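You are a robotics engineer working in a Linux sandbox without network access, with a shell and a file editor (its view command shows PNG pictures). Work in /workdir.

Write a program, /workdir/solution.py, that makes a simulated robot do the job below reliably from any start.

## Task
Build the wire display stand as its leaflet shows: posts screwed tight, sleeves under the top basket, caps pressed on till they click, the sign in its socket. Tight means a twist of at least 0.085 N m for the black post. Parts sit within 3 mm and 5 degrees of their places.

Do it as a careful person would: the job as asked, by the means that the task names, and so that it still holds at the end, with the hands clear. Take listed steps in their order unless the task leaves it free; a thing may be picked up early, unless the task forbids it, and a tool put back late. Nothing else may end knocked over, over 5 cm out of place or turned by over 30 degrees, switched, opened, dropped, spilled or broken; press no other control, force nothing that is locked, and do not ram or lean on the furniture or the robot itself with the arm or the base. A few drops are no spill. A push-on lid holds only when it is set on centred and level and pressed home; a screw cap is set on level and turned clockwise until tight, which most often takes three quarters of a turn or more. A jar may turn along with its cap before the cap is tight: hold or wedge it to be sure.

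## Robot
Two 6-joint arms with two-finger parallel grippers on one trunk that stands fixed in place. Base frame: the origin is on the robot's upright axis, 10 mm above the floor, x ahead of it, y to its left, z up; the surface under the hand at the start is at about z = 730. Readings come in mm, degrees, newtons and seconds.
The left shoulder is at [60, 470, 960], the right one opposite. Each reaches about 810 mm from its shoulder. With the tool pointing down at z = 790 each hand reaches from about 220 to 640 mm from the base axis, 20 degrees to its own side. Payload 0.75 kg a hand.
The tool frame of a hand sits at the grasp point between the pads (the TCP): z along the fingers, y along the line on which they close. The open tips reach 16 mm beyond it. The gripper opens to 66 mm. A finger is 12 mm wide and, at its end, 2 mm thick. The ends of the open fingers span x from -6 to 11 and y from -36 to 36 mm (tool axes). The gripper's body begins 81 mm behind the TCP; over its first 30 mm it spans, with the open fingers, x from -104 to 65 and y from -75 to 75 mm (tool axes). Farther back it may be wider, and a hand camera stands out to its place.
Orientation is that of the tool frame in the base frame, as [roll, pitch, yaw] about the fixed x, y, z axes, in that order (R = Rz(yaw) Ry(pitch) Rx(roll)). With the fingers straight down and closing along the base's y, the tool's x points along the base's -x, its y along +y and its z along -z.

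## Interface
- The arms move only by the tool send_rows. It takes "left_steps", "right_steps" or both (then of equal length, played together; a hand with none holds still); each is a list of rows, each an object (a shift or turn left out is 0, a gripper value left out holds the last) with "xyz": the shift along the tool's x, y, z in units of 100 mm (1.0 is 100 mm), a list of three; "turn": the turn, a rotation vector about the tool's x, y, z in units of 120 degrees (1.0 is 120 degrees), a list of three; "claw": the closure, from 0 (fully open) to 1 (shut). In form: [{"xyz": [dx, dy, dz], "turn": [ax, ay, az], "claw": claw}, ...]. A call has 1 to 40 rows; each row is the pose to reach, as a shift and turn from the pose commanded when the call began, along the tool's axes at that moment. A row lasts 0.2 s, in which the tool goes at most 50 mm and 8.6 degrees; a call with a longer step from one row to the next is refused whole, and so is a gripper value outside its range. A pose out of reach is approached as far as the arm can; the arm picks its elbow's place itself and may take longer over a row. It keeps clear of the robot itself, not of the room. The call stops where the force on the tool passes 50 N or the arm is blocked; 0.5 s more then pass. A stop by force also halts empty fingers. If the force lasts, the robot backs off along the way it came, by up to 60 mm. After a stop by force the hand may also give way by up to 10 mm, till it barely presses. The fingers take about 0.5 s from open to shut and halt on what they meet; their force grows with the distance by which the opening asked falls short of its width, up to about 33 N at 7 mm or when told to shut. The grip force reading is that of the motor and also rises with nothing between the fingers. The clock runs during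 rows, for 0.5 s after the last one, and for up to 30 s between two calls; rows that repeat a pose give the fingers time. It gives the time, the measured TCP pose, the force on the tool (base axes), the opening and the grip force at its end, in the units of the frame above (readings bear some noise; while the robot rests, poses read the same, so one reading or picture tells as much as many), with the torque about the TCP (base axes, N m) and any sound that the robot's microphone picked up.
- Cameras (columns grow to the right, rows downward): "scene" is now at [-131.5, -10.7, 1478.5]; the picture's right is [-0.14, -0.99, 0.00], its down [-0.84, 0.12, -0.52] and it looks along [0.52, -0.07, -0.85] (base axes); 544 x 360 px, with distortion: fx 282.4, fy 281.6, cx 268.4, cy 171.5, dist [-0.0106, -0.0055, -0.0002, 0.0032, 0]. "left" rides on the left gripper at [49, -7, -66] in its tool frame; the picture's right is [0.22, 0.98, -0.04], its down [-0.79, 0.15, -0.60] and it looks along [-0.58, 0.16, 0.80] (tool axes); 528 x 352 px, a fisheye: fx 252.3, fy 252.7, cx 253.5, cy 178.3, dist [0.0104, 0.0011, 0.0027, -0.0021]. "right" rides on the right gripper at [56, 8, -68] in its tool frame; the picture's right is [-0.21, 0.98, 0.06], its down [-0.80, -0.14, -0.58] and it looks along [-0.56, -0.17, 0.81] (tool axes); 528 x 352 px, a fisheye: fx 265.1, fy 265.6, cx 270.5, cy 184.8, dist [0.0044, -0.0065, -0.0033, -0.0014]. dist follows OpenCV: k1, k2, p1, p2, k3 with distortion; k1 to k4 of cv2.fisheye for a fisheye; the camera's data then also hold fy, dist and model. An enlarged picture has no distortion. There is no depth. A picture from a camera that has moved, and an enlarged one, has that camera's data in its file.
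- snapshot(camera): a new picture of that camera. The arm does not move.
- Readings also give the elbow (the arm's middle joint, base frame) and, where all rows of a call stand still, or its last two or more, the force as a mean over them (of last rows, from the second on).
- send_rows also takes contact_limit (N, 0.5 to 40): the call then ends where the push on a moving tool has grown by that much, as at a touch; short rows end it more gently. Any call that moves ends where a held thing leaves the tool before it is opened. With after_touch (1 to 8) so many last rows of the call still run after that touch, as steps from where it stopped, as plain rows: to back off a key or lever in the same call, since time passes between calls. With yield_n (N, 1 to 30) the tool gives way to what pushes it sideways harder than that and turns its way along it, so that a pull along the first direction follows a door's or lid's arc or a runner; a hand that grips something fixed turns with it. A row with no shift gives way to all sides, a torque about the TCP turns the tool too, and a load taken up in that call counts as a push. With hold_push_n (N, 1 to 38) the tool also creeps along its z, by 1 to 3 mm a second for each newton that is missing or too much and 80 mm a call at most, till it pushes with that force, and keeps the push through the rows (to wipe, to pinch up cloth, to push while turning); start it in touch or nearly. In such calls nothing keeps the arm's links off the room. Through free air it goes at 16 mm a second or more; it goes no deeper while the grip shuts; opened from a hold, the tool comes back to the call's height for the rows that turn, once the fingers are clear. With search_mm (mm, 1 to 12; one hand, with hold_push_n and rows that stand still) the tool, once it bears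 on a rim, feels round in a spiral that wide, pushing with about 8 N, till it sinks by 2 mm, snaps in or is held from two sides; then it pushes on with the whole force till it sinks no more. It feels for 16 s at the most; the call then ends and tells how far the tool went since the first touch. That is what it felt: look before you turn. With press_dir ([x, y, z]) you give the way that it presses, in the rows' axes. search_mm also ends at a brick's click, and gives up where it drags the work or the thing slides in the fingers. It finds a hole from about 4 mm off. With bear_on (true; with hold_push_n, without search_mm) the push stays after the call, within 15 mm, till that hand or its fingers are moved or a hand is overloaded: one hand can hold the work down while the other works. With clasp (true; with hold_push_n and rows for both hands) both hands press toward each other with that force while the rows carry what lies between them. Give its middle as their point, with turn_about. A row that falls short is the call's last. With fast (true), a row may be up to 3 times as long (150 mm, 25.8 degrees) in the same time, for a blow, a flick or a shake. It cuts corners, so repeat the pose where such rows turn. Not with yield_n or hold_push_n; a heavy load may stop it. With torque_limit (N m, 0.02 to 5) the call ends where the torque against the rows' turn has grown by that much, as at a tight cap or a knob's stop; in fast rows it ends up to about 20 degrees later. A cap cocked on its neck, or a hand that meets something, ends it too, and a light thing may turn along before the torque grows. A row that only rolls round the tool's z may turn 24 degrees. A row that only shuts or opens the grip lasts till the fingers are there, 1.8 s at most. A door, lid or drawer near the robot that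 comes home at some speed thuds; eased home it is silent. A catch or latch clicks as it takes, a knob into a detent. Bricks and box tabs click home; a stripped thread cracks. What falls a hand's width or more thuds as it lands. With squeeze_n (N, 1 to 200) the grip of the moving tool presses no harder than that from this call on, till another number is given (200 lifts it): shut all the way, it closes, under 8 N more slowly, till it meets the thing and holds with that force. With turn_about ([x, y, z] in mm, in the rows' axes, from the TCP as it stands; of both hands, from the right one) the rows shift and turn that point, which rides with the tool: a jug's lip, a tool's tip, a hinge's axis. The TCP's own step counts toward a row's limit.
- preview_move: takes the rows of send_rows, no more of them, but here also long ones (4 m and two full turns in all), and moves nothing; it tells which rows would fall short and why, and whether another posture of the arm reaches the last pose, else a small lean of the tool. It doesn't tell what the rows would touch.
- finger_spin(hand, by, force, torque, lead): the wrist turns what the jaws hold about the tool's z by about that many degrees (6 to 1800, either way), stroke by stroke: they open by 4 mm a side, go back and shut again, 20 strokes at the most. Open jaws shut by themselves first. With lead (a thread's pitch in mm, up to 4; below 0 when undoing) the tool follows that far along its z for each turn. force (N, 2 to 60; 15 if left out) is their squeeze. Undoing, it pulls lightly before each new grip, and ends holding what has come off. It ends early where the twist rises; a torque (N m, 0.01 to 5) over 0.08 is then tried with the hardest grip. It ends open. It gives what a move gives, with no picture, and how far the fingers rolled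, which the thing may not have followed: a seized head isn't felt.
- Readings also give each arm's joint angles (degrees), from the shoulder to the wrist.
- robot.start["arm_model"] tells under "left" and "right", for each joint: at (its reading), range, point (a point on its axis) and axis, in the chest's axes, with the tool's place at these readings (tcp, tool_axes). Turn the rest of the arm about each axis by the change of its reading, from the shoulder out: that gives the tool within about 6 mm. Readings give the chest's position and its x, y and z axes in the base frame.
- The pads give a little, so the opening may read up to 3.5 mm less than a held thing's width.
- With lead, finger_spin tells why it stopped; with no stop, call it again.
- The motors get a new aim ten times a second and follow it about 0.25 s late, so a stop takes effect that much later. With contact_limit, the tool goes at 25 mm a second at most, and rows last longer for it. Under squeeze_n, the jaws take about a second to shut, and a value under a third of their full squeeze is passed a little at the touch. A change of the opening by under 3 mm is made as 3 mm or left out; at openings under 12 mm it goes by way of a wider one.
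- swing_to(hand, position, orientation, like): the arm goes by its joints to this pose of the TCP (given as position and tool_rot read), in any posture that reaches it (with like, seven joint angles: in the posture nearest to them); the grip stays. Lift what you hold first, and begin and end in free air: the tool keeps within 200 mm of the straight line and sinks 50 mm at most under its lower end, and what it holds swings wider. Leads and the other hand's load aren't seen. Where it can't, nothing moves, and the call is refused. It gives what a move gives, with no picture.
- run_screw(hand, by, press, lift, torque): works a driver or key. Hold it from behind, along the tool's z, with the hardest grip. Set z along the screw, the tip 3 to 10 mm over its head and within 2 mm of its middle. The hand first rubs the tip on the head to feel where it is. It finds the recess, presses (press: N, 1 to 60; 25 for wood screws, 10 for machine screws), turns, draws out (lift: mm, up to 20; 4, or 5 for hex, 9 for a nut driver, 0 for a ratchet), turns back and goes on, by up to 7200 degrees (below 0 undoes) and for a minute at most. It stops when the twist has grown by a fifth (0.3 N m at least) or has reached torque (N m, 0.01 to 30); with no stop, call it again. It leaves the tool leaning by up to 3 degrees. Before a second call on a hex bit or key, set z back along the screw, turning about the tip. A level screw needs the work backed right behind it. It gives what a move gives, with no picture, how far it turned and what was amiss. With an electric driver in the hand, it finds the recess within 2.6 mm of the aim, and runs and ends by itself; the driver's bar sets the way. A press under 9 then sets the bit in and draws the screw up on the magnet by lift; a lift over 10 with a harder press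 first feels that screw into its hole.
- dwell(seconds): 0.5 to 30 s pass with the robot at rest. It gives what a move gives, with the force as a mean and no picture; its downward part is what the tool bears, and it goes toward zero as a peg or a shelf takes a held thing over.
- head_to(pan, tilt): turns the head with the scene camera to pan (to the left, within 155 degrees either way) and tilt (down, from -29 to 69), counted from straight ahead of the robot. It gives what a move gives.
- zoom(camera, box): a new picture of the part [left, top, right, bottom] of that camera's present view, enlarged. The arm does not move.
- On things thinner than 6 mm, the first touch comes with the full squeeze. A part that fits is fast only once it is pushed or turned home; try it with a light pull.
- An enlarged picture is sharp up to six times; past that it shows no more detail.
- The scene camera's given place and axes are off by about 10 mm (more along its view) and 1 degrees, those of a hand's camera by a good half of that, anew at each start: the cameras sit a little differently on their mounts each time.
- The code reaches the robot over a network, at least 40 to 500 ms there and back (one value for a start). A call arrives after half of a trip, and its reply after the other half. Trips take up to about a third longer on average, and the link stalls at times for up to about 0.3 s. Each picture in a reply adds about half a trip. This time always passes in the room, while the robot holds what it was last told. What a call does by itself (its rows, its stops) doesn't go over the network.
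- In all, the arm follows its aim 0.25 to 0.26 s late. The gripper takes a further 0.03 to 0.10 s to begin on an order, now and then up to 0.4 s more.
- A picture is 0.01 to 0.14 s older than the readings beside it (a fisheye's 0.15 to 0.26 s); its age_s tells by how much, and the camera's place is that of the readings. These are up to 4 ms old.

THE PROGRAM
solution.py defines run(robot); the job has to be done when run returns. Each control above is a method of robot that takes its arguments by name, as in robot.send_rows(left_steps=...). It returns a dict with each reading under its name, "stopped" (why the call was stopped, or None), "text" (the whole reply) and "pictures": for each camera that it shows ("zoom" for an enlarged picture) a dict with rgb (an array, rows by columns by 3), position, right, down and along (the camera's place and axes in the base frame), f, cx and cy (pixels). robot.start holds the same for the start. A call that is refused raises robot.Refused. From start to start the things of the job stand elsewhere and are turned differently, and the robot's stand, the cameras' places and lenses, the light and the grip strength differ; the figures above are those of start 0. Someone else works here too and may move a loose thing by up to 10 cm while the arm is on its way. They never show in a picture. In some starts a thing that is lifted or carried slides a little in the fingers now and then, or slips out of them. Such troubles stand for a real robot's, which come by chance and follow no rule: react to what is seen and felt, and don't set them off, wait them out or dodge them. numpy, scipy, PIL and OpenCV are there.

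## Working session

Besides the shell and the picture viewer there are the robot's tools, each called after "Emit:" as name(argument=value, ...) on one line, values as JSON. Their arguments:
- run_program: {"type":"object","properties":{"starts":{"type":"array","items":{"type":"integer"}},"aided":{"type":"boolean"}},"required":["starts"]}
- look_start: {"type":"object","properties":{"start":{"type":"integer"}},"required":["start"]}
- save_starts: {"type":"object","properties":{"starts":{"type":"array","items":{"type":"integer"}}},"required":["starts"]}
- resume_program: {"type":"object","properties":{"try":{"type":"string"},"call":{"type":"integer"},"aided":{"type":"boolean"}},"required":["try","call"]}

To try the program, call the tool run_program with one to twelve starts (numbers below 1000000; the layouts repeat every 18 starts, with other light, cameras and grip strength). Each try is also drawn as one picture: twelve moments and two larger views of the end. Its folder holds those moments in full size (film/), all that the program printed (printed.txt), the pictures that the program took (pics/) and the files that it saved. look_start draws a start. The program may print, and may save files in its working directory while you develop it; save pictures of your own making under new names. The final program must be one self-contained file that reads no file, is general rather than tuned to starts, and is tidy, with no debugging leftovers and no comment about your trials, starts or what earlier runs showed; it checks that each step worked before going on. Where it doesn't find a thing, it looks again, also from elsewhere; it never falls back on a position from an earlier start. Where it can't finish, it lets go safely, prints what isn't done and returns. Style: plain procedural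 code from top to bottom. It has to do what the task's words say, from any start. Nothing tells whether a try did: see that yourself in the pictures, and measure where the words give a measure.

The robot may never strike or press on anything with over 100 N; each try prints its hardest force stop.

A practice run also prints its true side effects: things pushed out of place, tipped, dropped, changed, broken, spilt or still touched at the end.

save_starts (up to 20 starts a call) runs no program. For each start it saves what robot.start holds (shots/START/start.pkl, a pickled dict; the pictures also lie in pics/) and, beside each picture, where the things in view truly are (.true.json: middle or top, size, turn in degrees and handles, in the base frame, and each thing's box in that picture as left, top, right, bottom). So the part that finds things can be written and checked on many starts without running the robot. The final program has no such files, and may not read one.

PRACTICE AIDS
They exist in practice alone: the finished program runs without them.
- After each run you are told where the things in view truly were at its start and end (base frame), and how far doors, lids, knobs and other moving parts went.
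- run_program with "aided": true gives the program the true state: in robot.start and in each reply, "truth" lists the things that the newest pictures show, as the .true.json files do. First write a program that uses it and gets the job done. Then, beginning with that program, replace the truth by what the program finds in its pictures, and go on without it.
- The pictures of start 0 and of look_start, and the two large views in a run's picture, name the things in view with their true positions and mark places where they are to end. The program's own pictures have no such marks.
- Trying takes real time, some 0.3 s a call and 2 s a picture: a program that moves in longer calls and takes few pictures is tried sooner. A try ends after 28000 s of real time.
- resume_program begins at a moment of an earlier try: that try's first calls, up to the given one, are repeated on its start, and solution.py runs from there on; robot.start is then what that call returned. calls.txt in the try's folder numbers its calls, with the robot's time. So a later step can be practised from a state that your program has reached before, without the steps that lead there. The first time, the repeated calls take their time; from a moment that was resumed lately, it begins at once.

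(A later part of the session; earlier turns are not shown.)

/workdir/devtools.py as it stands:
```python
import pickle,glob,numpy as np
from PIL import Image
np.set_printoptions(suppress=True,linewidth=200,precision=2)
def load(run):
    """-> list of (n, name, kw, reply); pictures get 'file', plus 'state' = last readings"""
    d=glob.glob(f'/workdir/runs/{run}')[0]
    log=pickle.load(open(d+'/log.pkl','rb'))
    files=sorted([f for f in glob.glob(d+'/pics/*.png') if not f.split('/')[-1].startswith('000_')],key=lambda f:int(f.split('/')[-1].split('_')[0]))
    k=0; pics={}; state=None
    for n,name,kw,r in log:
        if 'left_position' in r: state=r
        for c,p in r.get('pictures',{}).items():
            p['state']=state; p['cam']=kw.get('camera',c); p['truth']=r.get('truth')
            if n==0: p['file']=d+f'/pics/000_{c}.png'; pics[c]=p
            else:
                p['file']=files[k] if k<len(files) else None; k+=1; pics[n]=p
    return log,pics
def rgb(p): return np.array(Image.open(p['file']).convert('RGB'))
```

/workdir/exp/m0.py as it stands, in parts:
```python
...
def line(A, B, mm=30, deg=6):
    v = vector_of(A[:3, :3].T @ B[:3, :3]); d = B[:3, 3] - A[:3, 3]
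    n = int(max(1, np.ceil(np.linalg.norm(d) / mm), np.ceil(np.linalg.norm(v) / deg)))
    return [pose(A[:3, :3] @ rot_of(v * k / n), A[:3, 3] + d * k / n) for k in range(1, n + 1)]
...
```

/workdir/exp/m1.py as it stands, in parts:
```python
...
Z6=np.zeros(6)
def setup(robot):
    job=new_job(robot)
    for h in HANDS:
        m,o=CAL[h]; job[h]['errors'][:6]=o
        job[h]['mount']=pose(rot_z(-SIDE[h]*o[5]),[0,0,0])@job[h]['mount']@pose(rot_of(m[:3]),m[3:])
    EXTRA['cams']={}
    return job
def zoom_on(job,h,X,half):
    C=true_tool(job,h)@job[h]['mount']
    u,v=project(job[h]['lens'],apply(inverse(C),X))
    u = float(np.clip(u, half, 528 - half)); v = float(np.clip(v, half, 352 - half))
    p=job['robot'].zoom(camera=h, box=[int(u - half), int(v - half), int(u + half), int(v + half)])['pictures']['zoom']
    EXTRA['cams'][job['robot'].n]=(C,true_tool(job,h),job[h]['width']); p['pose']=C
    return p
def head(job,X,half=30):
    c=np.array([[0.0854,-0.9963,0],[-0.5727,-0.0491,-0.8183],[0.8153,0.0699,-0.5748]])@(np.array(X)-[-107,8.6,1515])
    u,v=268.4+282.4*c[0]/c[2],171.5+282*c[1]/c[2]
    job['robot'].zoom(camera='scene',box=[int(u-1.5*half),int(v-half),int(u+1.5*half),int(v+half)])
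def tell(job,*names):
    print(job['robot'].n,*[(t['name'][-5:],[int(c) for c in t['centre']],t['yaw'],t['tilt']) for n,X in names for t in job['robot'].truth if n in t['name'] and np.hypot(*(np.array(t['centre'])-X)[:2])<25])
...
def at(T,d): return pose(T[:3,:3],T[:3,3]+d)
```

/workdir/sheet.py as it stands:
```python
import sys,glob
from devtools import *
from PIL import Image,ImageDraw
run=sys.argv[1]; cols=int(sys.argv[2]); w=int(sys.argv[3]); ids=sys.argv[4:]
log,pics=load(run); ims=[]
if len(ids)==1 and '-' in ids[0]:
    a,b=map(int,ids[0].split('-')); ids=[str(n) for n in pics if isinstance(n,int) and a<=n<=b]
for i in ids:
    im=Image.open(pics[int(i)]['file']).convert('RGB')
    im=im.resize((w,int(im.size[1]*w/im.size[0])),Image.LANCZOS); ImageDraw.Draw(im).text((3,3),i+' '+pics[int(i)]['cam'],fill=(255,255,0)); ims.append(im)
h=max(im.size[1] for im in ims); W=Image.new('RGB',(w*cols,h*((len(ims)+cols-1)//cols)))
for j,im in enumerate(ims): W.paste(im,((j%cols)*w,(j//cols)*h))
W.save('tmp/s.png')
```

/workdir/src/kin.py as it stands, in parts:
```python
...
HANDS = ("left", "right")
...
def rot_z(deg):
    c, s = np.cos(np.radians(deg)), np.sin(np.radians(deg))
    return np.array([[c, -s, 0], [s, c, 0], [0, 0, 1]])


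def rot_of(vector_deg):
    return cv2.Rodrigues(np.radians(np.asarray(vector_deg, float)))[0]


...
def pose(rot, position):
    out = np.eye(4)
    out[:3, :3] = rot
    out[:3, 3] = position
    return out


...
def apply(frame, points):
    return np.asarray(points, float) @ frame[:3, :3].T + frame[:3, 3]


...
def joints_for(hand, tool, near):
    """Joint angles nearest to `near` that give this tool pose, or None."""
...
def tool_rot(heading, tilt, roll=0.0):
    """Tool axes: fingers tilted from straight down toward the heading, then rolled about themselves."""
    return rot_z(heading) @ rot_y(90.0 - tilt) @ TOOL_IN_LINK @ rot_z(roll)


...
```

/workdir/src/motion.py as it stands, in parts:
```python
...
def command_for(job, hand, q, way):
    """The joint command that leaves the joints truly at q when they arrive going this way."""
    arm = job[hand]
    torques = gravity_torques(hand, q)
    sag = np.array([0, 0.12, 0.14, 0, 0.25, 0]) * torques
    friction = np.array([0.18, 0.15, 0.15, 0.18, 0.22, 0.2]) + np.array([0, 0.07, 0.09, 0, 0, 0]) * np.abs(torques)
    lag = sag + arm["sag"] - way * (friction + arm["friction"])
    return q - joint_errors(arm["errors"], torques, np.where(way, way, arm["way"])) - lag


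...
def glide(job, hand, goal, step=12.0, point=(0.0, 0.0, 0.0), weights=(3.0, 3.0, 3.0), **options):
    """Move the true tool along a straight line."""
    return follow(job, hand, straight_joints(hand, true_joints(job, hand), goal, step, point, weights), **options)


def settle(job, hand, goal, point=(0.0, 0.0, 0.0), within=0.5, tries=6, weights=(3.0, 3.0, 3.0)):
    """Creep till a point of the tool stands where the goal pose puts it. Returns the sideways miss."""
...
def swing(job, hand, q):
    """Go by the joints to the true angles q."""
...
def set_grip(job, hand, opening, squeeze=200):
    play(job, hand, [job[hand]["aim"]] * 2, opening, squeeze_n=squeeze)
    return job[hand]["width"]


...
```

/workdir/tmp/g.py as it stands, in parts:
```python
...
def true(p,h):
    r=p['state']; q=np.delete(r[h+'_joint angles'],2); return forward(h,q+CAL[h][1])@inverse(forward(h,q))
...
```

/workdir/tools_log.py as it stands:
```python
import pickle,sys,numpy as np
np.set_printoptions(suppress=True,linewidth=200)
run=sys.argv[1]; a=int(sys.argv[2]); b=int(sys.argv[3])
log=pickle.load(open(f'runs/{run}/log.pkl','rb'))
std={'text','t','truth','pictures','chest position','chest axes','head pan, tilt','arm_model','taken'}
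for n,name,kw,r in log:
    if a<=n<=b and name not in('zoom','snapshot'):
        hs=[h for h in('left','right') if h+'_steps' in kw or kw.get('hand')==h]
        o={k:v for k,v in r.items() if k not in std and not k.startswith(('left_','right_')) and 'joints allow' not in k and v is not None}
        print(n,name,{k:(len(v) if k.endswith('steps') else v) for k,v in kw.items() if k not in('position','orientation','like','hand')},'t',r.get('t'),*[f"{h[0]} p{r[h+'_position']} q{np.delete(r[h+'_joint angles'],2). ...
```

View /workdir/start0/pics/000_scene.png

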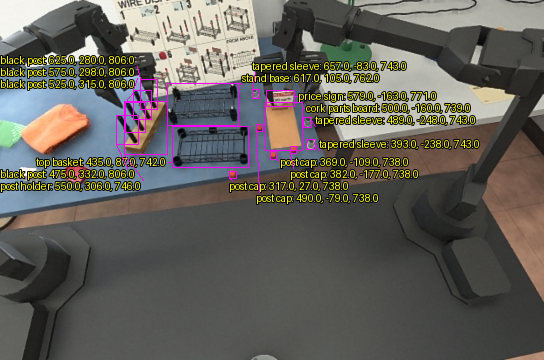

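View /workdir/tmp/s.png

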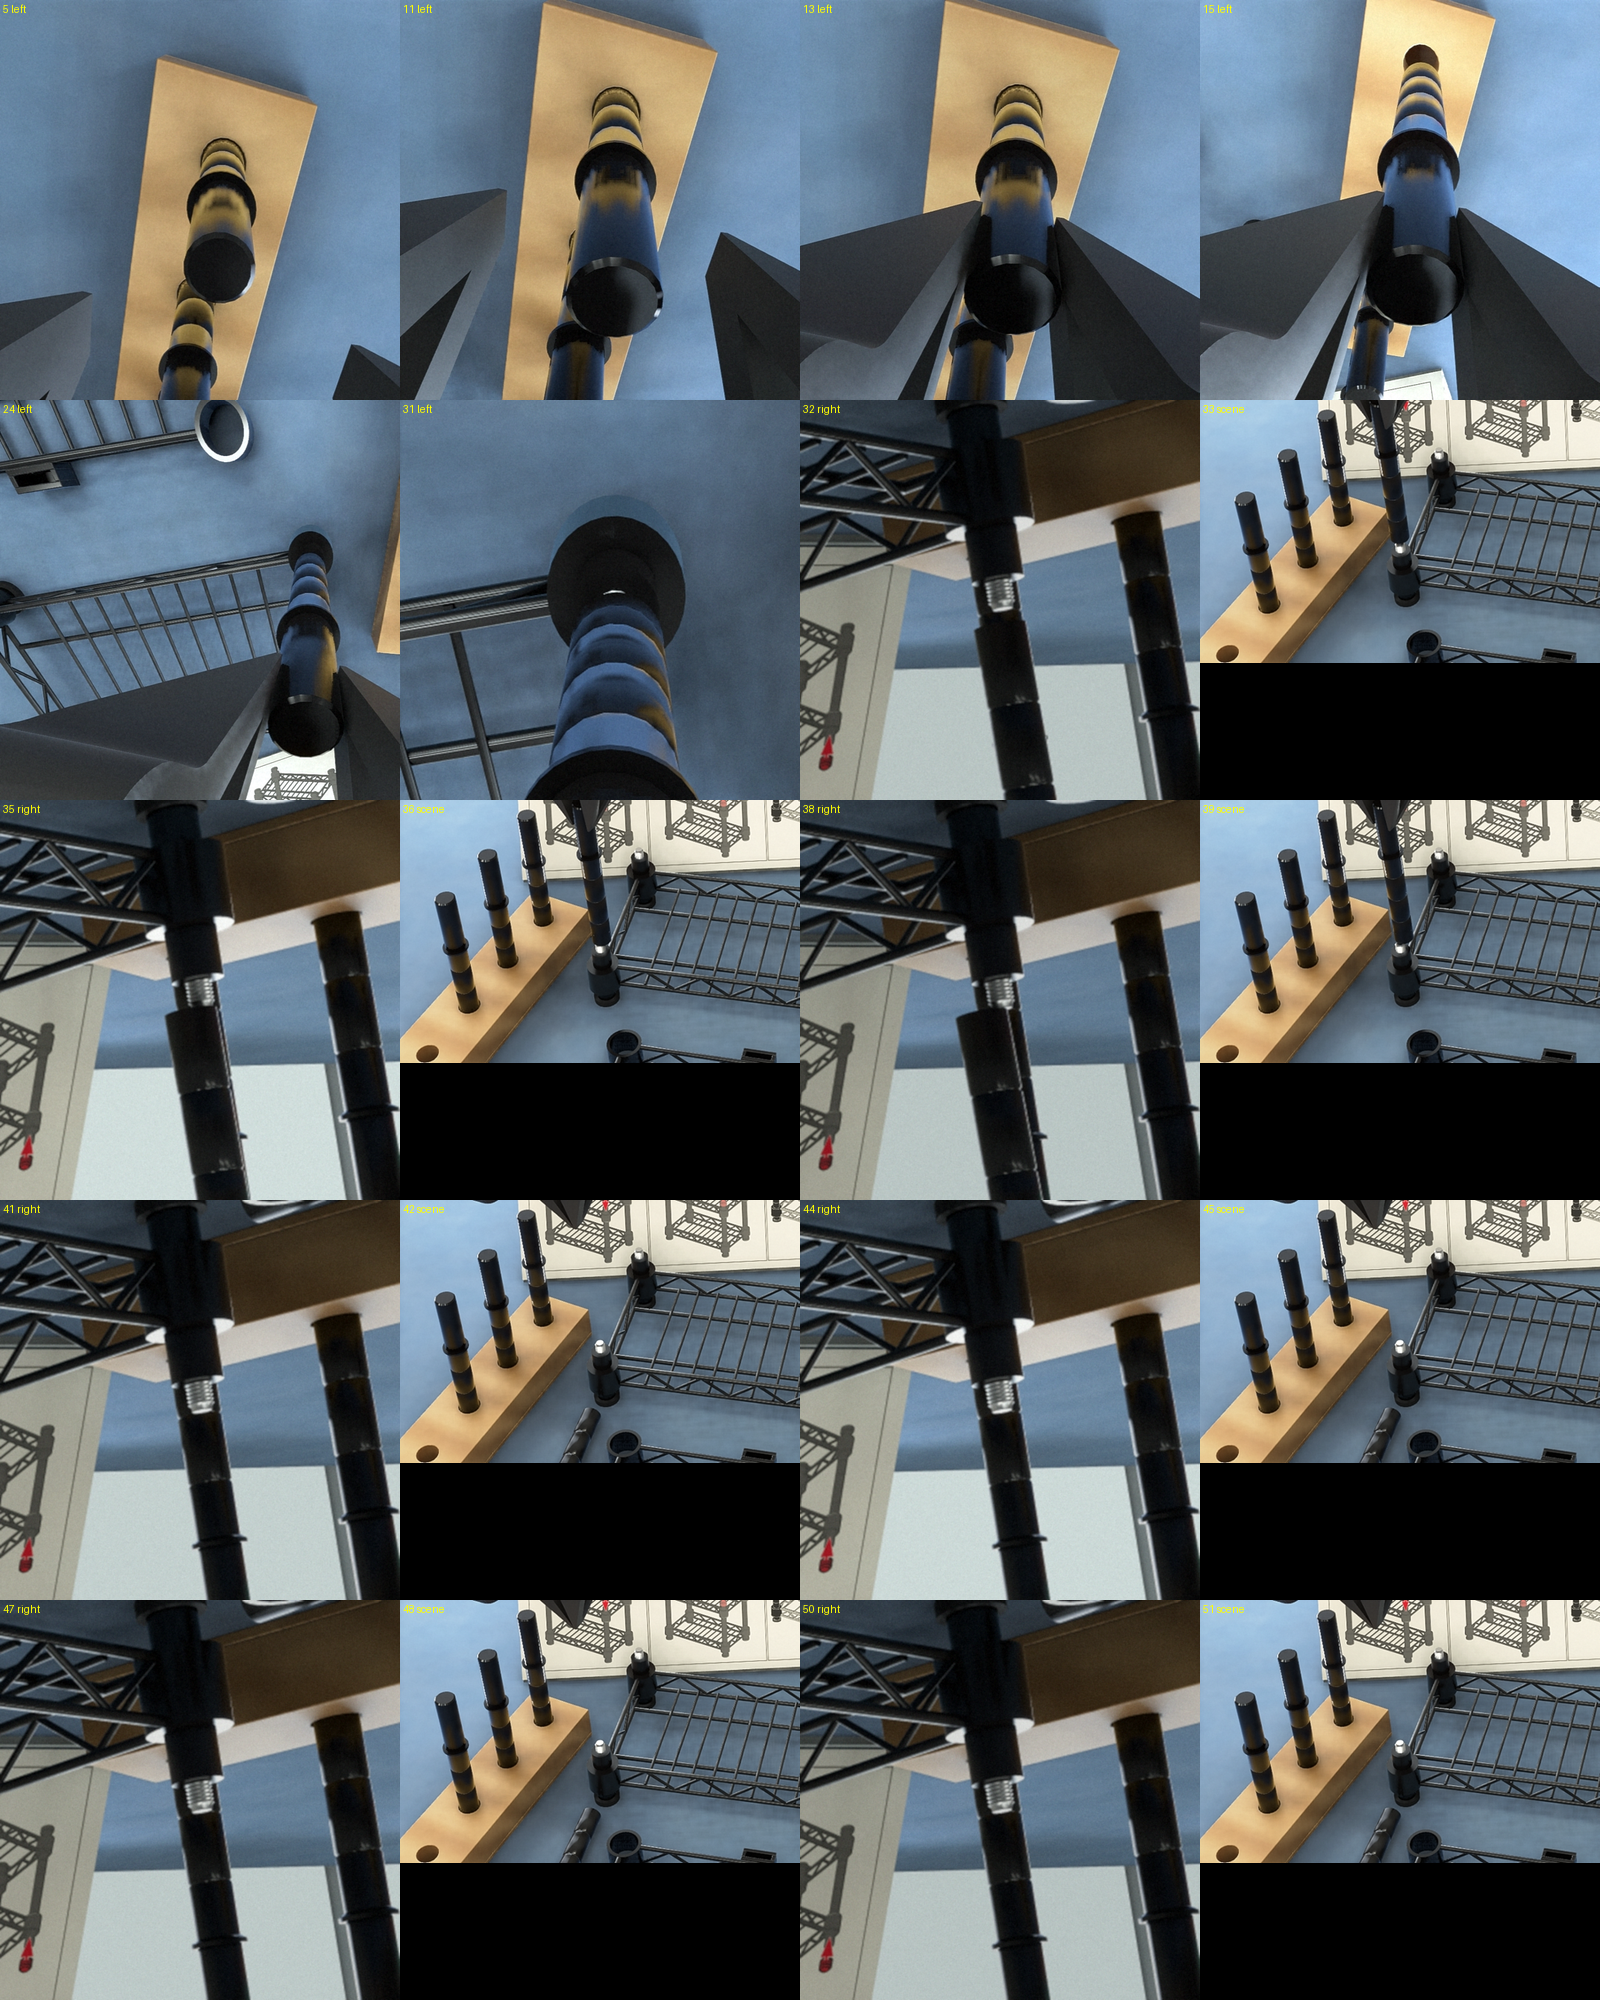

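```bash
cd /workdir && ls shots/1 shots/1/pics && python - <<'E'
import json
d=json.load(open('shots/1/pics/000_scene.true.json'))
for t in (d if isinstance(d,list) else d.get('things',d)): print(t)
E
```

```text
shots/1:
pics
start.pkl

shots/1/pics:
000_left.json
000_left.png
000_left.true.json
000_right.json
000_right.png
000_right.true.json
000_scene.json
000_scene.png
000_scene.true.json
{'name': 'stand base', 'centre': [626.0, 73.0, 767.0], 'size': [241.0, 144.0, 65.0], 'yaw': -102.0, 'tilt': 0, 'foot_top_z': [735.0, 800.0], 'box': [106, 79, 134, 98]}
{'name': 'top basket', 'centre': [462.0, 99.0, 746.0], 'size': [242.0, 143.0, 23.0], 'yaw': -101.0, 'tilt': 0, 'foot_top_z': [735.0, 758.0], 'box': [123, 83, 150, 102]}
{'name': 'price sign', 'centre': [552.0, -181.0, 776.0], 'size': [97.0, 4.0, 74.0], 'yaw': -109.0, 'tilt': 2, 'foot_top_z': [739.0, 812.0], 'box': [133, 69, 142, 77]}
{'name': 'tapered sleeve', 'centre': [440.0, -232.0, 747.0], 'size': [28.0, 28.0, 25.0], 'yaw': 57.0, 'tilt': 0, 'foot_top_z': [735.0, 760.0]}
{'name': 'tapered sleeve', 'centre': [702.0, -142.0, 747.0], 'size': [28.0, 28.0, 25.0], 'yaw': -108.0, 'tilt': 0, 'foot_top_z': [735.0, 760.0]}
{'name': 'tapered sleeve', 'centre': [621.0, -171.0, 747.0], 'size': [28.0, 28.0, 25.0], 'yaw': -23.0, 'tilt': 0, 'foot_top_z': [735.0, 760.0]}
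{'name': 'tapered sleeve', 'centre': [358.0, -43.0, 747.0], 'size': [28.0, 28.0, 25.0], 'yaw': -133.0, 'tilt': 0, 'foot_top_z': [735.0, 760.0]}
{'name': 'black post', 'centre': [454.0, 291.0, 811.0], 'size': [20.0, 20.0, 146.0], 'yaw': -5.0, 'tilt': 0, 'foot_top_z': [739.0, 884.0], 'box': [122, 90, 129, 102]}
{'name': 'post cap', 'centre': [513.0, -205.0, 746.0], 'size': [22.0, 22.0, 16.0], 'yaw': -127.0, 'tilt': 0, 'foot_top_z': [739.0, 754.0]}
{'name': 'black post', 'centre': [505.0, 308.0, 811.0], 'size': [20.0, 20.0, 146.0], 'yaw': 137.0, 'tilt': 0, 'foot_top_z': [739.0, 884.0], 'box': [115, 91, 123, 103]}
{'name': 'post cap', 'centre': [517.0, -164.0, 746.0], 'size': [22.0, 22.0, 16.0], 'yaw': -52.0, 'tilt': 0, 'foot_top_z': [739.0, 754.0]}
{'name': 'black post', 'centre': [555.0, 325.0, 811.0], 'size': [20.0, 20.0, 146.0], 'yaw': -111.0, 'tilt': 0, 'foot_top_z': [739.0, 884.0], 'box': [109, 92, 117, 104]}
{'name': 'post cap', 'centre': [347.0, -237.0, 743.0], 'size': [22.0, 22.0, 16.0], 'yaw': 103.0, 'tilt': 0, 'foot_top_z': [735.0, 750.0]}
{'name': 'black post', 'centre': [606.0, 342.0, 811.0], 'size': [20.0, 20.0, 146.0], 'yaw': 62.0, 'tilt': 0, 'foot_top_z': [739.0, 884.0], 'box': [102, 93, 110, 106]}
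{'name': 'post cap', 'centre': [361.0, -202.0, 743.0], 'size': [22.0, 22.0, 16.0], 'yaw': 51.0, 'tilt': 0, 'foot_top_z': [735.0, 750.0]}
{'name': 'cork parts board', 'centre': [477.0, -154.0, 744.0], 'size': [102.0, 209.0, 17.0], 'yaw': -109.0, 'tilt': 0, 'foot_top_z': [735.0, 752.0], 'box': [134, 74, 156, 83]}
```

```bash
cd /workdir && cat > tmp/maps.py <<'E'
import json,glob,numpy as np,cv2,sys
def things(s):
    out=[]
    for f in glob.glob(f'/workdir/shots/{s}/pics/*.true.json'):
        d=json.load(open(f))
        for t in (d if isinstance(d,list) else d.get('things',d)):
            if not any(o['name']==t['name'] and np.allclose(o.get('centre',0),t.get('centre',0),atol=3) for o in out): out.append(t)
    return out
if __name__=='__main__':
  k=0.55; W,H=int(960*k),int(500*k)
  def px(p): return (int((480-p[1])*k),int((780-p[0])*k))
  tiles=[]
  for s in range(18):
    im=np.full((H,W,3),255,np.uint8)
    for sy in (470,-470):
        for r,c in ((550,(0,160,0)),(690,(200,200,200))): cv2.circle(im,px((60,sy)),int(r*k),c,1)
    cv2.line(im,px((287,480)),px((287,-480)),(255,0,0),1); cv2.line(im,px((287,0)),px((780,0)),(220,220,220),1)
    n=0
    for t in things(s):
        if 'centre' not in t: continue
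        c=np.array(t['centre'][:2]); a=np.radians(t['yaw']); R=np.array([[np.cos(a),-np.sin(a)],[np.sin(a),np.cos(a)]])
        nm=t['name']
        if nm in('post cap','tapered sleeve','black post'):
            n+=nm!='black post'
            cv2.circle(im,px(c),int(t['size'][0]/2*k),{'post cap':(0,0,255),'tapered sleeve':(150,150,150),'black post':(0,0,0)}[nm],-1)
        else:
            P=np.array([px(c+R@(np.array(t['size'][:2])/2*q)) for q in ((1,1),(1,-1),(-1,-1),(-1,1))])
            col={'stand base':(0,0,0),'top basket':(200,0,200),'price sign':(0,0,255)}.get(nm,(0,140,220))
            cv2.polylines(im,[P],True,col,1)
            if col==(0,140,220): cv2.putText(im,nm.split()[-1],px(c),0,0.35,col)
    cv2.putText(im,f'{s} ({n})',(3,15),0,0.5,(0,0,0)); cv2.rectangle(im,(0,0),(W-1,H-1),(0,0,0),1)
    tiles.append(im)
  cv2.imwrite('/workdir/tmp/s.png',np.vstack([np.hstack(tiles[i:i+3]) for i in range(0,18,3)]))
E
python tmp/maps.py
```

```text
(no output)
```

View /workdir/tmp/s.png

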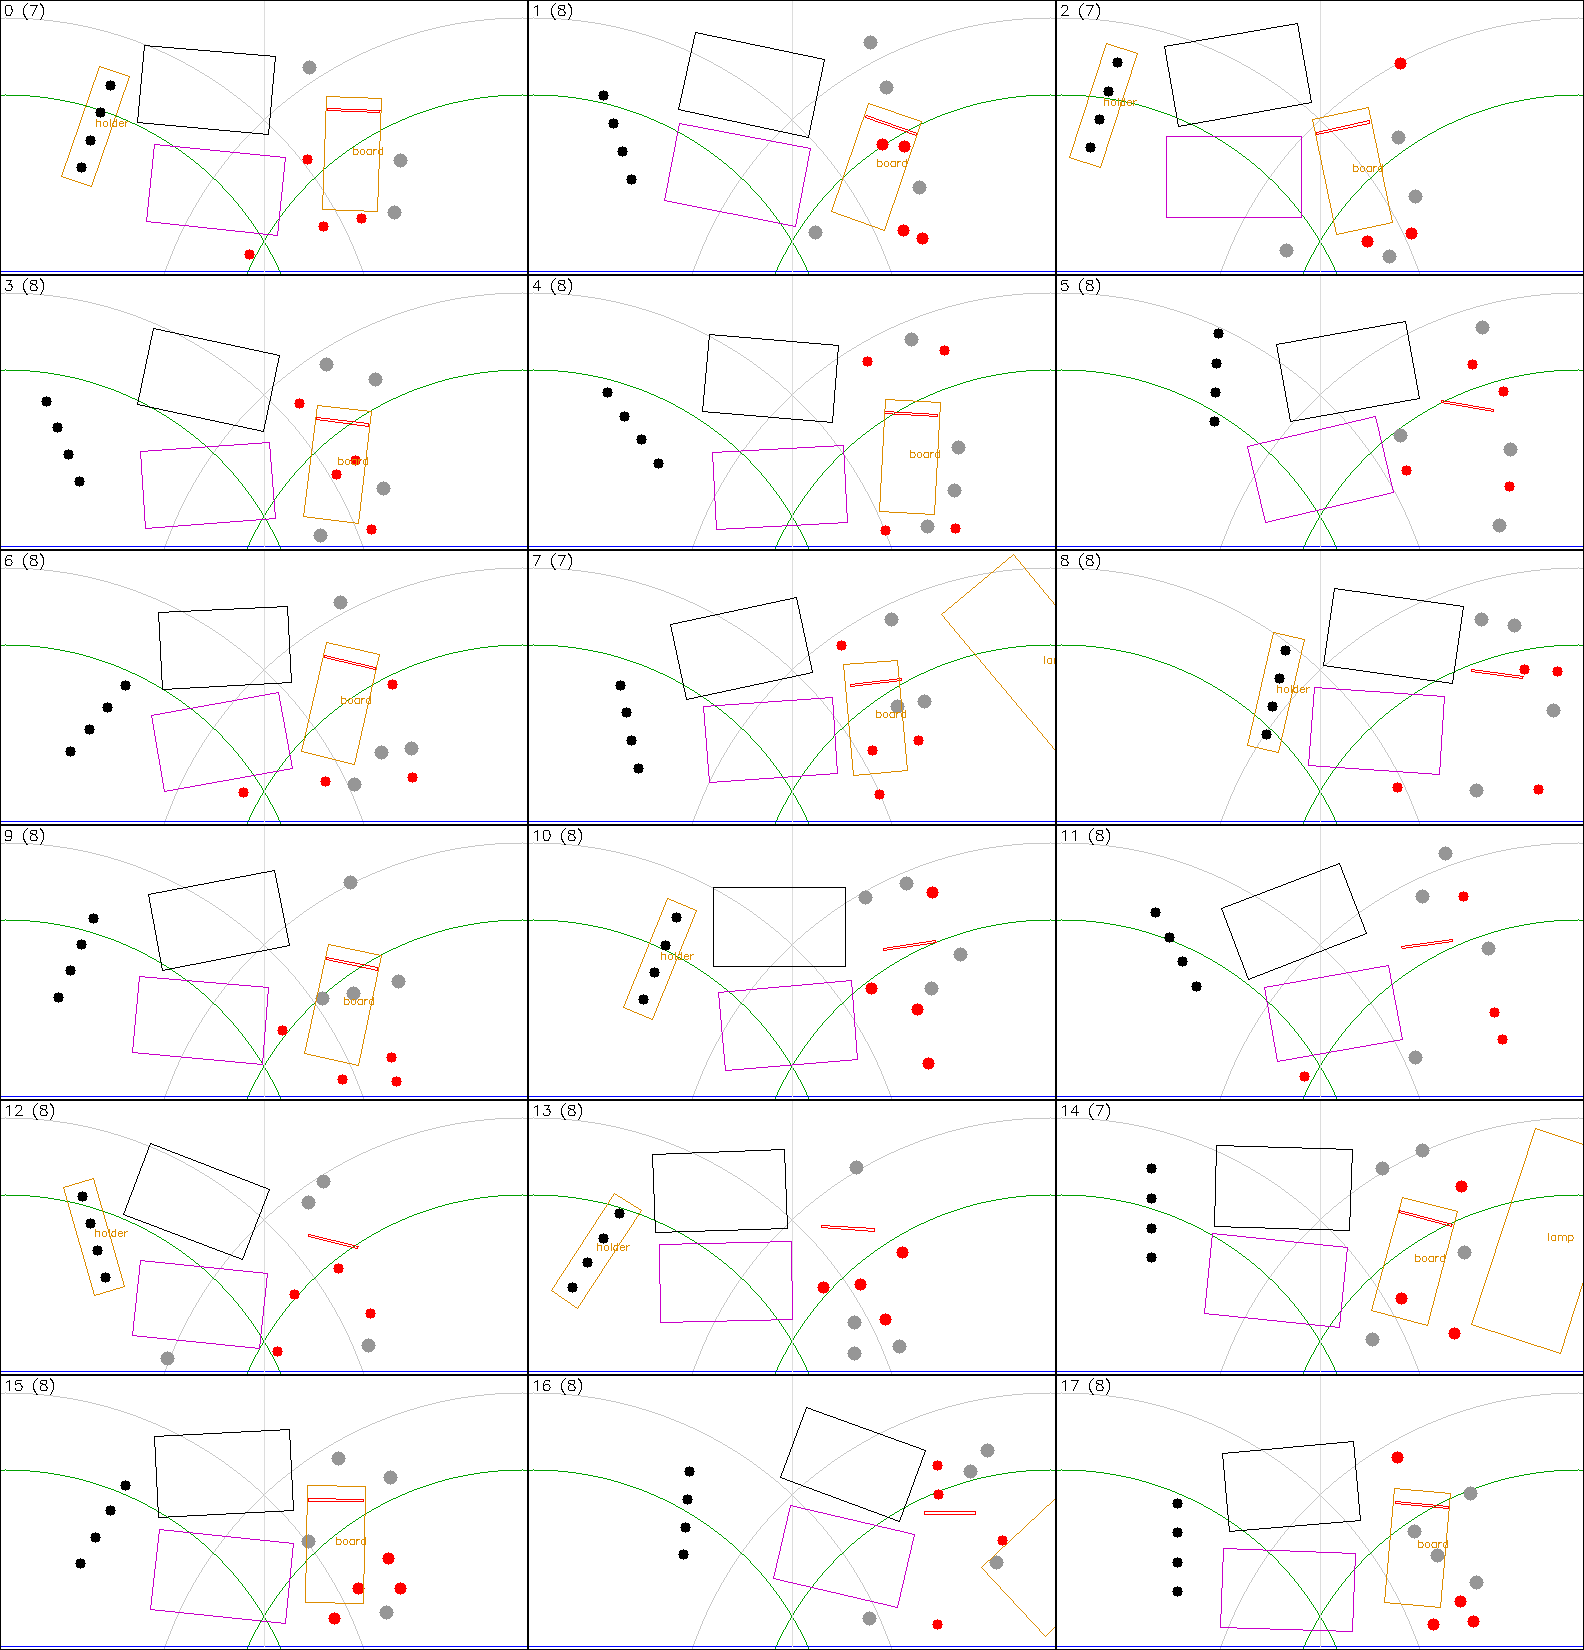

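```bash
cd /workdir && cat > tmp/cmd.py <<'E'
import sys,pickle,glob,numpy as np
exec(open('/workdir/src/kin.py').read())
np.set_printoptions(suppress=True,linewidth=220,precision=2)
def commands(run):
    log=pickle.load(open(glob.glob(f'/workdir/runs/{run}')[0]+'/log.pkl','rb')); C={}; out=[]
    for n,name,kw,r in log:
        if 'left_position' not in r: continue
        for h in HANDS:
            if name=='swing_to' and kw['hand']==h: C[h]=pose(Rotation.from_euler('xyz',kw['orientation'],degrees=True).as_matrix(),kw['position'])
            elif name=='send_rows' and h+'_steps' in kw and h in C:
                w=kw[h+'_steps'][-1]; C[h]=C[h]@pose(rot_of(np.array(w.get('turn',[0,0,0]))*120),np.array(w.get('xyz',[0,0,0]))*100)
            else: continue
            q=np.delete(np.array(r[h+'_joint angles']),2); out.append((n,h,joints_for(h,C[h],q),q,r,C[h]))
    return out
if __name__=='__main__':
    for n,h,qc,q,r,C in commands(sys.argv[1]):
        if int(sys.argv[2])<=n<=int(sys.argv[3]): print(n,h[0],qc,q-qc if qc is not None else q,r[h+'_wrist_force'],r[h+'_ft_torque'])
E
python tmp/cmd.py '011_*' 14 40; python - <<'E'
import pickle
log=pickle.load(open('/workdir/runs/011_start0/log.pkl','rb'))
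print(log[30][3]['text'][:1800])
print(log[0][3]['arm_model']['left'])
E
```

```text
14 l [18.34 16.82 85.52  0.21 75.97 -3.01] [-0.04  1.68  1.08 -0.11 -0.37  0.11] [0.8, -0.6, -4.4] [-0.06, -0.06, -0.01]
16 l [27.8  24.14 75.85  0.21 79.5   6.25] [-0.1   0.46  0.65 -0.01  0.1  -0.25] [-9.4, 6.4, -1.9] [-0.19, -0.17, 0.01]
17 l [ 26.34  52.42  25.72   0.21 100.98  -3.19] [ 0.16  0.58  0.78 -0.11  0.02  0.09] [3.1, -1.8, 1.5] [0.07, 0.23, -0.04]
18 l [ 26.75  53.33  25.12   0.09 100.8   -3.09] [-0.05 -0.23  1.88  0.01 -0.8   0.09] [-2.0, 0.8, 0.9] [-0.01, 0.18, -0.04]
19 l [26.42 53.01 27.38  0.1  99.83 -3.01] [ 0.28  0.19  0.92  0.   -0.23 -0.09] [4.2, -2.4, 2.6] [0.09, 0.2, 0.02]
20 l [26.4  50.65 26.73  0.07 99.4  -3.07] [ 0.2   1.85  1.17  0.03 -0.2  -0.03] [18.1, -8.5, 2.5] [0.03, 0.19, -0.01]
21 l [26.38 50.47 28.32  0.12 98.98 -3.09] [ 0.22  1.83  0.88 -0.02 -0.38 -0.01] [18.5, -8.8, 1.9] [0.09, 0.17, 0.04]
22 l [26.69 50.04 29.    0.1  98.41 -3.05] [-0.09  2.26  0.3   0.    0.29 -0.05] [-1.7, 1.0, -4.2] [-0.09, -0.24, 0.01]
23 l [26.71 49.87 29.17  0.1  98.47 -3.05] [-0.11  2.43  0.13  0.    0.23 -0.05] [18.2, -9.3, 2.1] [0.14, 0.16, 0.0]
25 l [26.26 52.23 29.24  0.1  98.49 -3.05] [ 0.34 -0.03  1.46  0.   -0.59  0.05] [-11.6, 5.4, -1.8] [-0.18, -0.37, -0.02]
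26 l [26.21 49.63 29.26  0.08 97.76 -2.96] [0.09 2.27 0.84 0.02 0.34 0.06] [5.1, -2.9, -3.0] [-0.06, 0.08, -0.01]
27 l [26.57 51.88 29.96  0.11 97.86 -2.83] [-0.07  0.02  1.34 -0.11 -0.36 -0.07] [-4.0, 2.4, -1.5] [-0.05, -0.11, -0.03]
28 l [26.33 49.25 30.51 -0.   97.3  -2.88] [ 0.07  2.15  0.79  0.   -0.   -0.12] [5.8, -2.8, -2.6] [0.03, -0.16, 0.02]
29 l [26.6  50.27 30.82  0.01 97.12 -2.95] [-0.2   1.13  0.78 -0.01 -0.12 -0.05] [11.6, -5.4, 2.8] [0.13, 0.18, -0.01]
30 l [26.66 48.93 31.34  0.01 96.79 -2.95] [-0.16  1.77  1.36 -0.01 -0.59 -0.15] [18.1, -8.6, 2.2] [0.11, 0.2, 0.02]
34 l [26.29 52.19 29.86  0.39 97.04 -3.14] [ 0.11  0.01  0.84 -0.19 -0.14  0.04] [-14.5, 6.8, 1.1] [0.07, -0.05, 0.03]
37 l [26.43 49.88 32.61  0.21 94.84 -3.14] [-0.03  1.02  0.59 -0.01 -0.04 -0.06] [15.2, -7.6, 6.8] [0.21, 0.3, 0.02]
t: 42.2
left_position: [569.5, 216.0, 938.8]
left_tool_rot: [-180.0, 0.4, 150.5]
left_wrist_force: [18.1, -8.6, 2.2]
left_ft_torque: [0.11, 0.2, 0.02]
left_width: 13.9
left_grip_force: 32.8
left_joint angles: [26.5, 50.7, 0.0, 32.7, 0.0, 96.2, -3.1]
left_elbow: [302.1, 350.0, 1104.0]
right_position: [358.1, -57.5, 873.2]
right_tool_rot: [179.9, 48.7, -129.2]
right_wrist_force: [1.0, -1.2, 1.8]
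right_ft_torque: [-0.08, 0.1, 0.11]
right_width: 66.0
right_grip_force: 0.0
right_joint angles: [55.5, 19.0, 0.0, 117.8, 31.8, -6.4, -28.6]
right_elbow: [147.0, -343.1, 1224.1]
left joints allow a turn about the tool's z of: [170.0, -170.0]
chest position: [-0.2, 0.1, 960.0]
chest axes: [[1.0, 0.0, 0.0], [0.0, 1.0, 0.0], [0.0, 0.0, 1.0]]
head pan, tilt: [4.9, 35.1]
{'at': [37.37, 9.74, 0.0, 85.33, 0.16, 85.91, 37.22], 'range': [[-175.0, 175.0], [-104.0, 70.0], [0.0, 0.0], [2.0, 178.0], [-175.0, 175.0], [-105.0, 126.0], [-175.0, 175.0]], 'point': [[60.0, 470.0, -48.1], [60.0, 470.0, 0.0], [60.0, 470.0, 0.0], [147.0, 403.6, 285.6], [305.3, 282.7, 267.9], [384.5, 222.2, 259.1], [382.9, 223.0, 154.4]], 'axis': [[0.0, 0.0, -1.0], [0.6069, 0.7947, 0.0], [0.0, 0.0, 0.0], [0.6069, 0.7947, 0.0], [-0.7916, 0.6046, 0.0884], [0.6067, 0.7949, -0.0028], [0.0153, -0.0082, 0.9998]], 'slides': [False, False, False, False, False, False, False], 'tcp': [381.5, 223.8, 59.4], 'tool_axes': [[-0.9999, 0.0016, 0.0146], [0.0017, 1.0, 0.0081], [-0.0145, 0.0082, -0.9999]]}
```

```bash
cd /workdir && python - <<'E'
import re
s=open('src/motion.py').read()
s=s.replace('''    sag = np.array([0, 0.12, 0.14, 0, 0.25, 0]) * torques
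    friction = np.array([0.18, 0.15, 0.15, 0.18, 0.22, 0.2]) + np.array([0, 0.07, 0.09, 0, 0, 0]) * np.abs(torques)''','''    sag = np.array([0, 0.15, 0.135, 0, 0.4, 0]) * torques
    friction = np.array([0.18, 0.2, 0.33, 0.18, 0.27, 0.2]) + np.array([0, 0.08, 0.03, 0, 0, 0]) * np.abs(torques)''')
open('src/motion.py','w').write(s)
E
cat >> exp/m1.py <<'E'
def jf(job,h,T):
    q=joints_for(h,T,Z6)
    assert q is not None, T
    return q
def look(job,X,half=25):
    head(job,X,half)
E
cat > exp/e7.py <<'E'

def run(robot):
    job=setup(robot); sc=0.959
    robot.head_to(pan=5,tilt=35)
    B=pose(rot_z(-95),[617,105,730.3]); K=pose(rot_z(-96),[435,87,730.3])
    h='right'
    G=pose(tool_rot(-6,45),apply(K,[110*sc,-10,17])); set_grip(job,h,30)
    swing(job,h,jf(job,h,at(G,[-20,0,120]))); glide(job,h,at(G,[0,0,25]),10); settle(job,h,at(G,[0,0,22]),within=1); glide(job,h,G,5)
    print('w',set_grip(job,h,0)); glide(job,h,at(G,[0,0,130]),8); glide(job,h,at(G,[0,-100,170]),10)
    zoom_on(job,h,K[:3,3]+[0,-100,170],170)
    h='left'
    S=pose(tool_rot(-30,25),apply(B,[-110*sc,-60*sc,56]));S=at(S,-2.5*S[:3,0]); set_grip(job,h,40)
    swing(job,h,jf(job,h,at(S,[-20,0,130]))); glide(job,h,at(S,[0,0,30]),10); settle(job,h,at(S,[0,0,27]),within=1); glide(job,h,S,5)
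    zoom_on(job,h,S[:3,3],100)
    print('w',set_grip(job,h,0)); zoom_on(job,h,S[:3,3],100); head(job,[520,100,760],60)
    glide(job,h,at(S,[-187,5,0]),6); head(job,[520,100,760],60); tell(job,('base',np.array([430,110,0]))); zoom_on(job,h,S[:3,3]+[-187,5,0],100)
    set_grip(job,h,40); glide(job,h,at(S,[-187,5,60]),10); swing(job,h,jf(job,h,pose(tool_rot(-18,0),[400,332,950])))
    h='right'
    glide(job,h,at(G,[170,-40,130]),10); glide(job,h,at(G,[170,-40,0]),6); set_grip(job,h,30); glide(job,h,at(G,[150,-40,130]),10)
    head(job,[520,100,760],60); tell(job,('base',np.array([430,110,0])),('basket',np.array([605,47,0])))
    swing(job,'right',jf(job,h,pose(tool_rot(65,55),[400,-30,870])))
    h='left'
    G=pose(tool_rot(-18,0),[475+2.5,332-0.8,868])
    swing(job,h,jf(job,h,at(G,[0,0,60])))
    glide(job,h,G,8); print('settle',settle(job,h,G),robot.n)
    print('w',set_grip(job,h,0)); glide(job,h,at(G,[0,0,85]),5); glide(job,h,at(G,[-30,-80,85]),10)
    swing(job,h,jf(job,h,pose(tool_rot(-32,0),[493,210,950])))
    print(robot.n)
E
cat src/kin.py src/vis.py src/shapes.py src/motion.py exp/m1.py exp/e7.py src/devlog.py > solution.py
```

```text
(no output)
```

Emit:
run_program(starts=[0], aided=true)

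```text
start 0: the program ran to its end; ended at 88 s after 43 calls; force stops 0; side effects: rack post is still touched; picture: runs/012_start0/film.png
truly, at the start (base frame, mm): stand base middle [617.0, 105.0, 762.0], turned -95.0 degrees; top basket middle [435.0, 87.0, 742.0], turned -96.0 degrees; price sign middle [579.0, -163.0, 771.0], turned -92.0 degrees; tapered sleeve middle [393.0, -238.0, 743.0], turned 59.0 degrees; tapered sleeve middle [489.0, -248.0, 743.0], turned 120.0 degrees; tapered sleeve middle [657.0, -83.0, 743.0], turned -72.0 degrees; black post middle [475.0, 332.0, 806.0], turned 163.0 degrees; post cap middle [369.0, -109.0, 738.0], turned 70.0 degrees; black post middle [525.0, 315.0, 806.0], turned -45.0 degrees; post cap middle [382.0, -177.0, 738.0], turned 98.0 degrees; black post middle [575.0, 298.0, 806.0], turned -35.0 degrees; post cap middle [317.0, 27.0, 738.0], turned 90.0 degrees; black post middle [625.0, 280.0, 806.0], turned -4.0 degrees; post cap middle [490.0, -79.0, 738.0], turned 46.0 degrees; post holder middle [550.0, 306.0, 746.0], turned -109.0 degrees; cork parts board middle [500.0, -160.0, 739.0], turned -92.0 degrees
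truly, at the end (base frame, mm): stand base middle [623.0, 111.0, 762.0], turned -94.0 degrees; top basket middle [607.0, 54.0, 787.0], turned -92.0 degrees; price sign middle [579.0, -163.0, 771.0], turned -92.0 degrees; tapered sleeve middle [393.0, -238.0, 743.0], turned 59.0 degrees; tapered sleeve middle [489.0, -248.0, 743.0], turned 120.0 degrees; tapered sleeve middle [657.0, -83.0, 743.0], turned -72.0 degrees; black post middle [491.0, 210.0, 888.0], turned 149.0 degrees; post cap middle [369.0, -109.0, 738.0], turned 70.0 degrees; black post middle [527.0, 314.0, 806.0], turned -44.0 degrees; post cap middle [382.0, -177.0, 738.0], turned 98.0 degrees; black post middle [577.0, 297.0, 806.0], turned -41.0 degrees; post cap middle [317.0, 27.0, 738.0], turned 90.0 degrees; black post middle [627.0, 280.0, 806.0], turned -4.0 degrees; post cap middle [490.0, -79.0, 738.0], turned 46.0 degrees; cork parts board middle [500.0, -160.0, 739.0], turned -92.0 degrees; post holder middle [552.0, 305.0, 746.0], turned -109.0 degrees
w 3.4
w 0.0
26
35 ('asket', [607, 54, 787], -92.0, 7)
settle 0.4015446111190968 39
w 13.9
43
real 93 s, cpu 0 s, calls 43
```

```bash
cd /workdir && python sheet.py '012_*' 4 400 1-60; python tools_log.py 012_start0 15 24
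```

```text
15 send_rows {'left_steps': 1} t 29.5 l p[572.3,213.1,816.7] q[26.0,38.9,82.8,3.2,33.8,-10.9] F[1.2,0.0,6.8] M[0.45,0.22,0.02] w40.1 g0.0 {}
16 send_rows {'left_steps': 1} t 30.6 l p[572.7,213.1,816.4] q[26.0,38.9,82.9,3.1,33.5,-11.7] F[-0.7,0.2,7.1] M[0.38,-0.12,0.09] w40.1 g0.0 {}
17 send_rows {'left_steps': 1} t 31.6 l p[572.5,214.1,815.4] q[26.0,39.0,82.9,2.6,33.5,-12.2] F[0.9,-1.0,8.7] M[0.75,0.09,0.11] w40.1 g0.0 {}
18 send_rows {'left_steps': 1} t 32.7 l p[572.3,214.2,815.1] q[26.0,39.0,83.0,2.5,33.5,-12.7] F[0.9,-0.5,8.4] M[0.63,-0.02,0.09] w40.1 g0.1 {}
19 send_rows {'left_steps': 1} t 33.7 l p[571.8,214.6,814.0] q[26.1,39.0,83.2,2.0,33.4,-13.4] F[2.8,-0.6,10.5] M[0.83,0.07,0.11] w40.1 g0.1 {}
20 send_rows {'left_steps': 7} t 36.0 l p[581.6,212.0,816.1] q[25.9,39.3,83.3,2.4,29.7,-13.7] F[-10.4,4.1,29.5] M[2.31,-0.17,0.29] w40.1 g0.1 {}
22 send_rows {'left_steps': 2, 'squeeze_n': 200} t 38.1 l p[581.9,212.2,816.2] q[25.9,39.3,83.3,2.4,29.7,-13.7] F[-10.3,3.5,28.6] M[2.33,-0.06,0.24] w0.0 g26.0 {}
```

View /workdir/tmp/s.png

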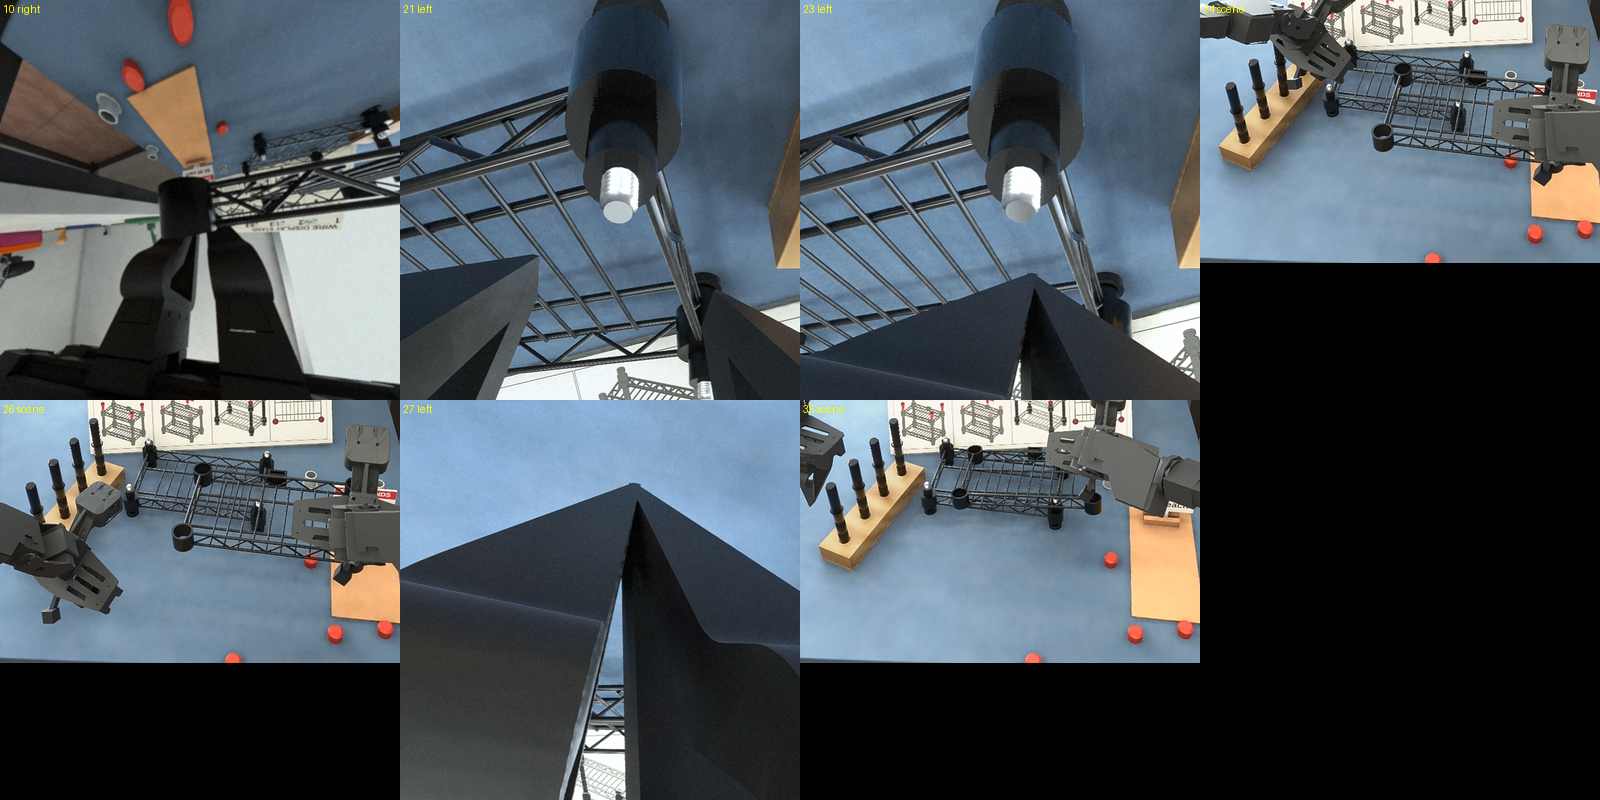

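```bash
cd /workdir && python - <<'E'
s=open('exp/e7.py').read()
s=s.replace("S=pose(tool_rot(-30,25),apply(B,[-110*sc,-60*sc,56]));S=at(S,-2.5*S[:3,0]); set_grip(job,h,40)","S=pose(tool_rot(-5,28),apply(B,[-110*sc,0,35])); set_grip(job,h,30)")
s=s.replace("glide(job,h,at(S,[-187,5,0]),6);","glide(job,h,at(S,[0,-10,20]),6); glide(job,h,at(S,[-187,5,20]),8); glide(job,h,at(S,[-187,5,0]),4);")
open('exp/e7.py','w').write(s)
E
cat src/kin.py src/vis.py src/shapes.py src/motion.py exp/m1.py exp/e7.py src/devlog.py > solution.py
```

```text
(no output)
```

Emit:
run_program(starts=[0], aided=true)

```text
start 0: the program ran to its end; ended at 90 s after 45 calls; force stops 0; side effects: rack post is still touched; picture: runs/013_start0/film.png
truly, at the start (base frame, mm): stand base middle [617.0, 105.0, 762.0], turned -95.0 degrees; top basket middle [435.0, 87.0, 742.0], turned -96.0 degrees; price sign middle [579.0, -163.0, 771.0], turned -92.0 degrees; tapered sleeve middle [393.0, -238.0, 743.0], turned 59.0 degrees; tapered sleeve middle [489.0, -248.0, 743.0], turned 120.0 degrees; tapered sleeve middle [657.0, -83.0, 743.0], turned -72.0 degrees; black post middle [475.0, 332.0, 806.0], turned 163.0 degrees; post cap middle [369.0, -109.0, 738.0], turned 70.0 degrees; black post middle [525.0, 315.0, 806.0], turned -45.0 degrees; post cap middle [382.0, -177.0, 738.0], turned 98.0 degrees; black post middle [575.0, 298.0, 806.0], turned -35.0 degrees; post cap middle [317.0, 27.0, 738.0], turned 90.0 degrees; black post middle [625.0, 280.0, 806.0], turned -4.0 degrees; post cap middle [490.0, -79.0, 738.0], turned 46.0 degrees; post holder middle [550.0, 306.0, 746.0], turned -109.0 degrees; cork parts board middle [500.0, -160.0, 739.0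], turned -92.0 degrees
truly, at the end (base frame, mm): stand base middle [429.0, 112.0, 762.0], turned -96.0 degrees; top basket middle [609.0, 50.0, 754.0], turned -96.0 degrees; price sign middle [579.0, -163.0, 771.0], turned -92.0 degrees; tapered sleeve middle [393.0, -238.0, 743.0], turned 59.0 degrees; tapered sleeve middle [489.0, -248.0, 743.0], turned 120.0 degrees; tapered sleeve middle [663.0, -78.0, 743.0], turned -72.0 degrees; black post middle [489.0, 212.0, 884.0], turned 149.0 degrees; post cap middle [369.0, -109.0, 738.0], turned 70.0 degrees; black post middle [524.0, 315.0, 806.0], turned -45.0 degrees; post cap middle [382.0, -177.0, 738.0], turned 98.0 degrees; black post middle [574.0, 298.0, 806.0], turned -35.0 degrees; post cap middle [317.0, 27.0, 738.0], turned 90.0 degrees; black post middle [624.0, 280.0, 806.0], turned -4.0 degrees; post cap middle [490.0, -79.0, 738.0], turned 46.0 degrees; cork parts board middle [500.0, -160.0, 739.0], turned -92.0 degrees; post holder middle [549.0, 307.0, 746.0], turned -109.0 degrees
w 3.4
w 3.6
23 (' base', [428, 112, 763], -96.0, 0)
32 (' base', [429, 112, 762], -96.0, 0) ('asket', [609, 50, 754], -96.0, 5)
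settle 0.8303762274973885 41
w 13.9
45
real 85 s, cpu 0 s, calls 45
```

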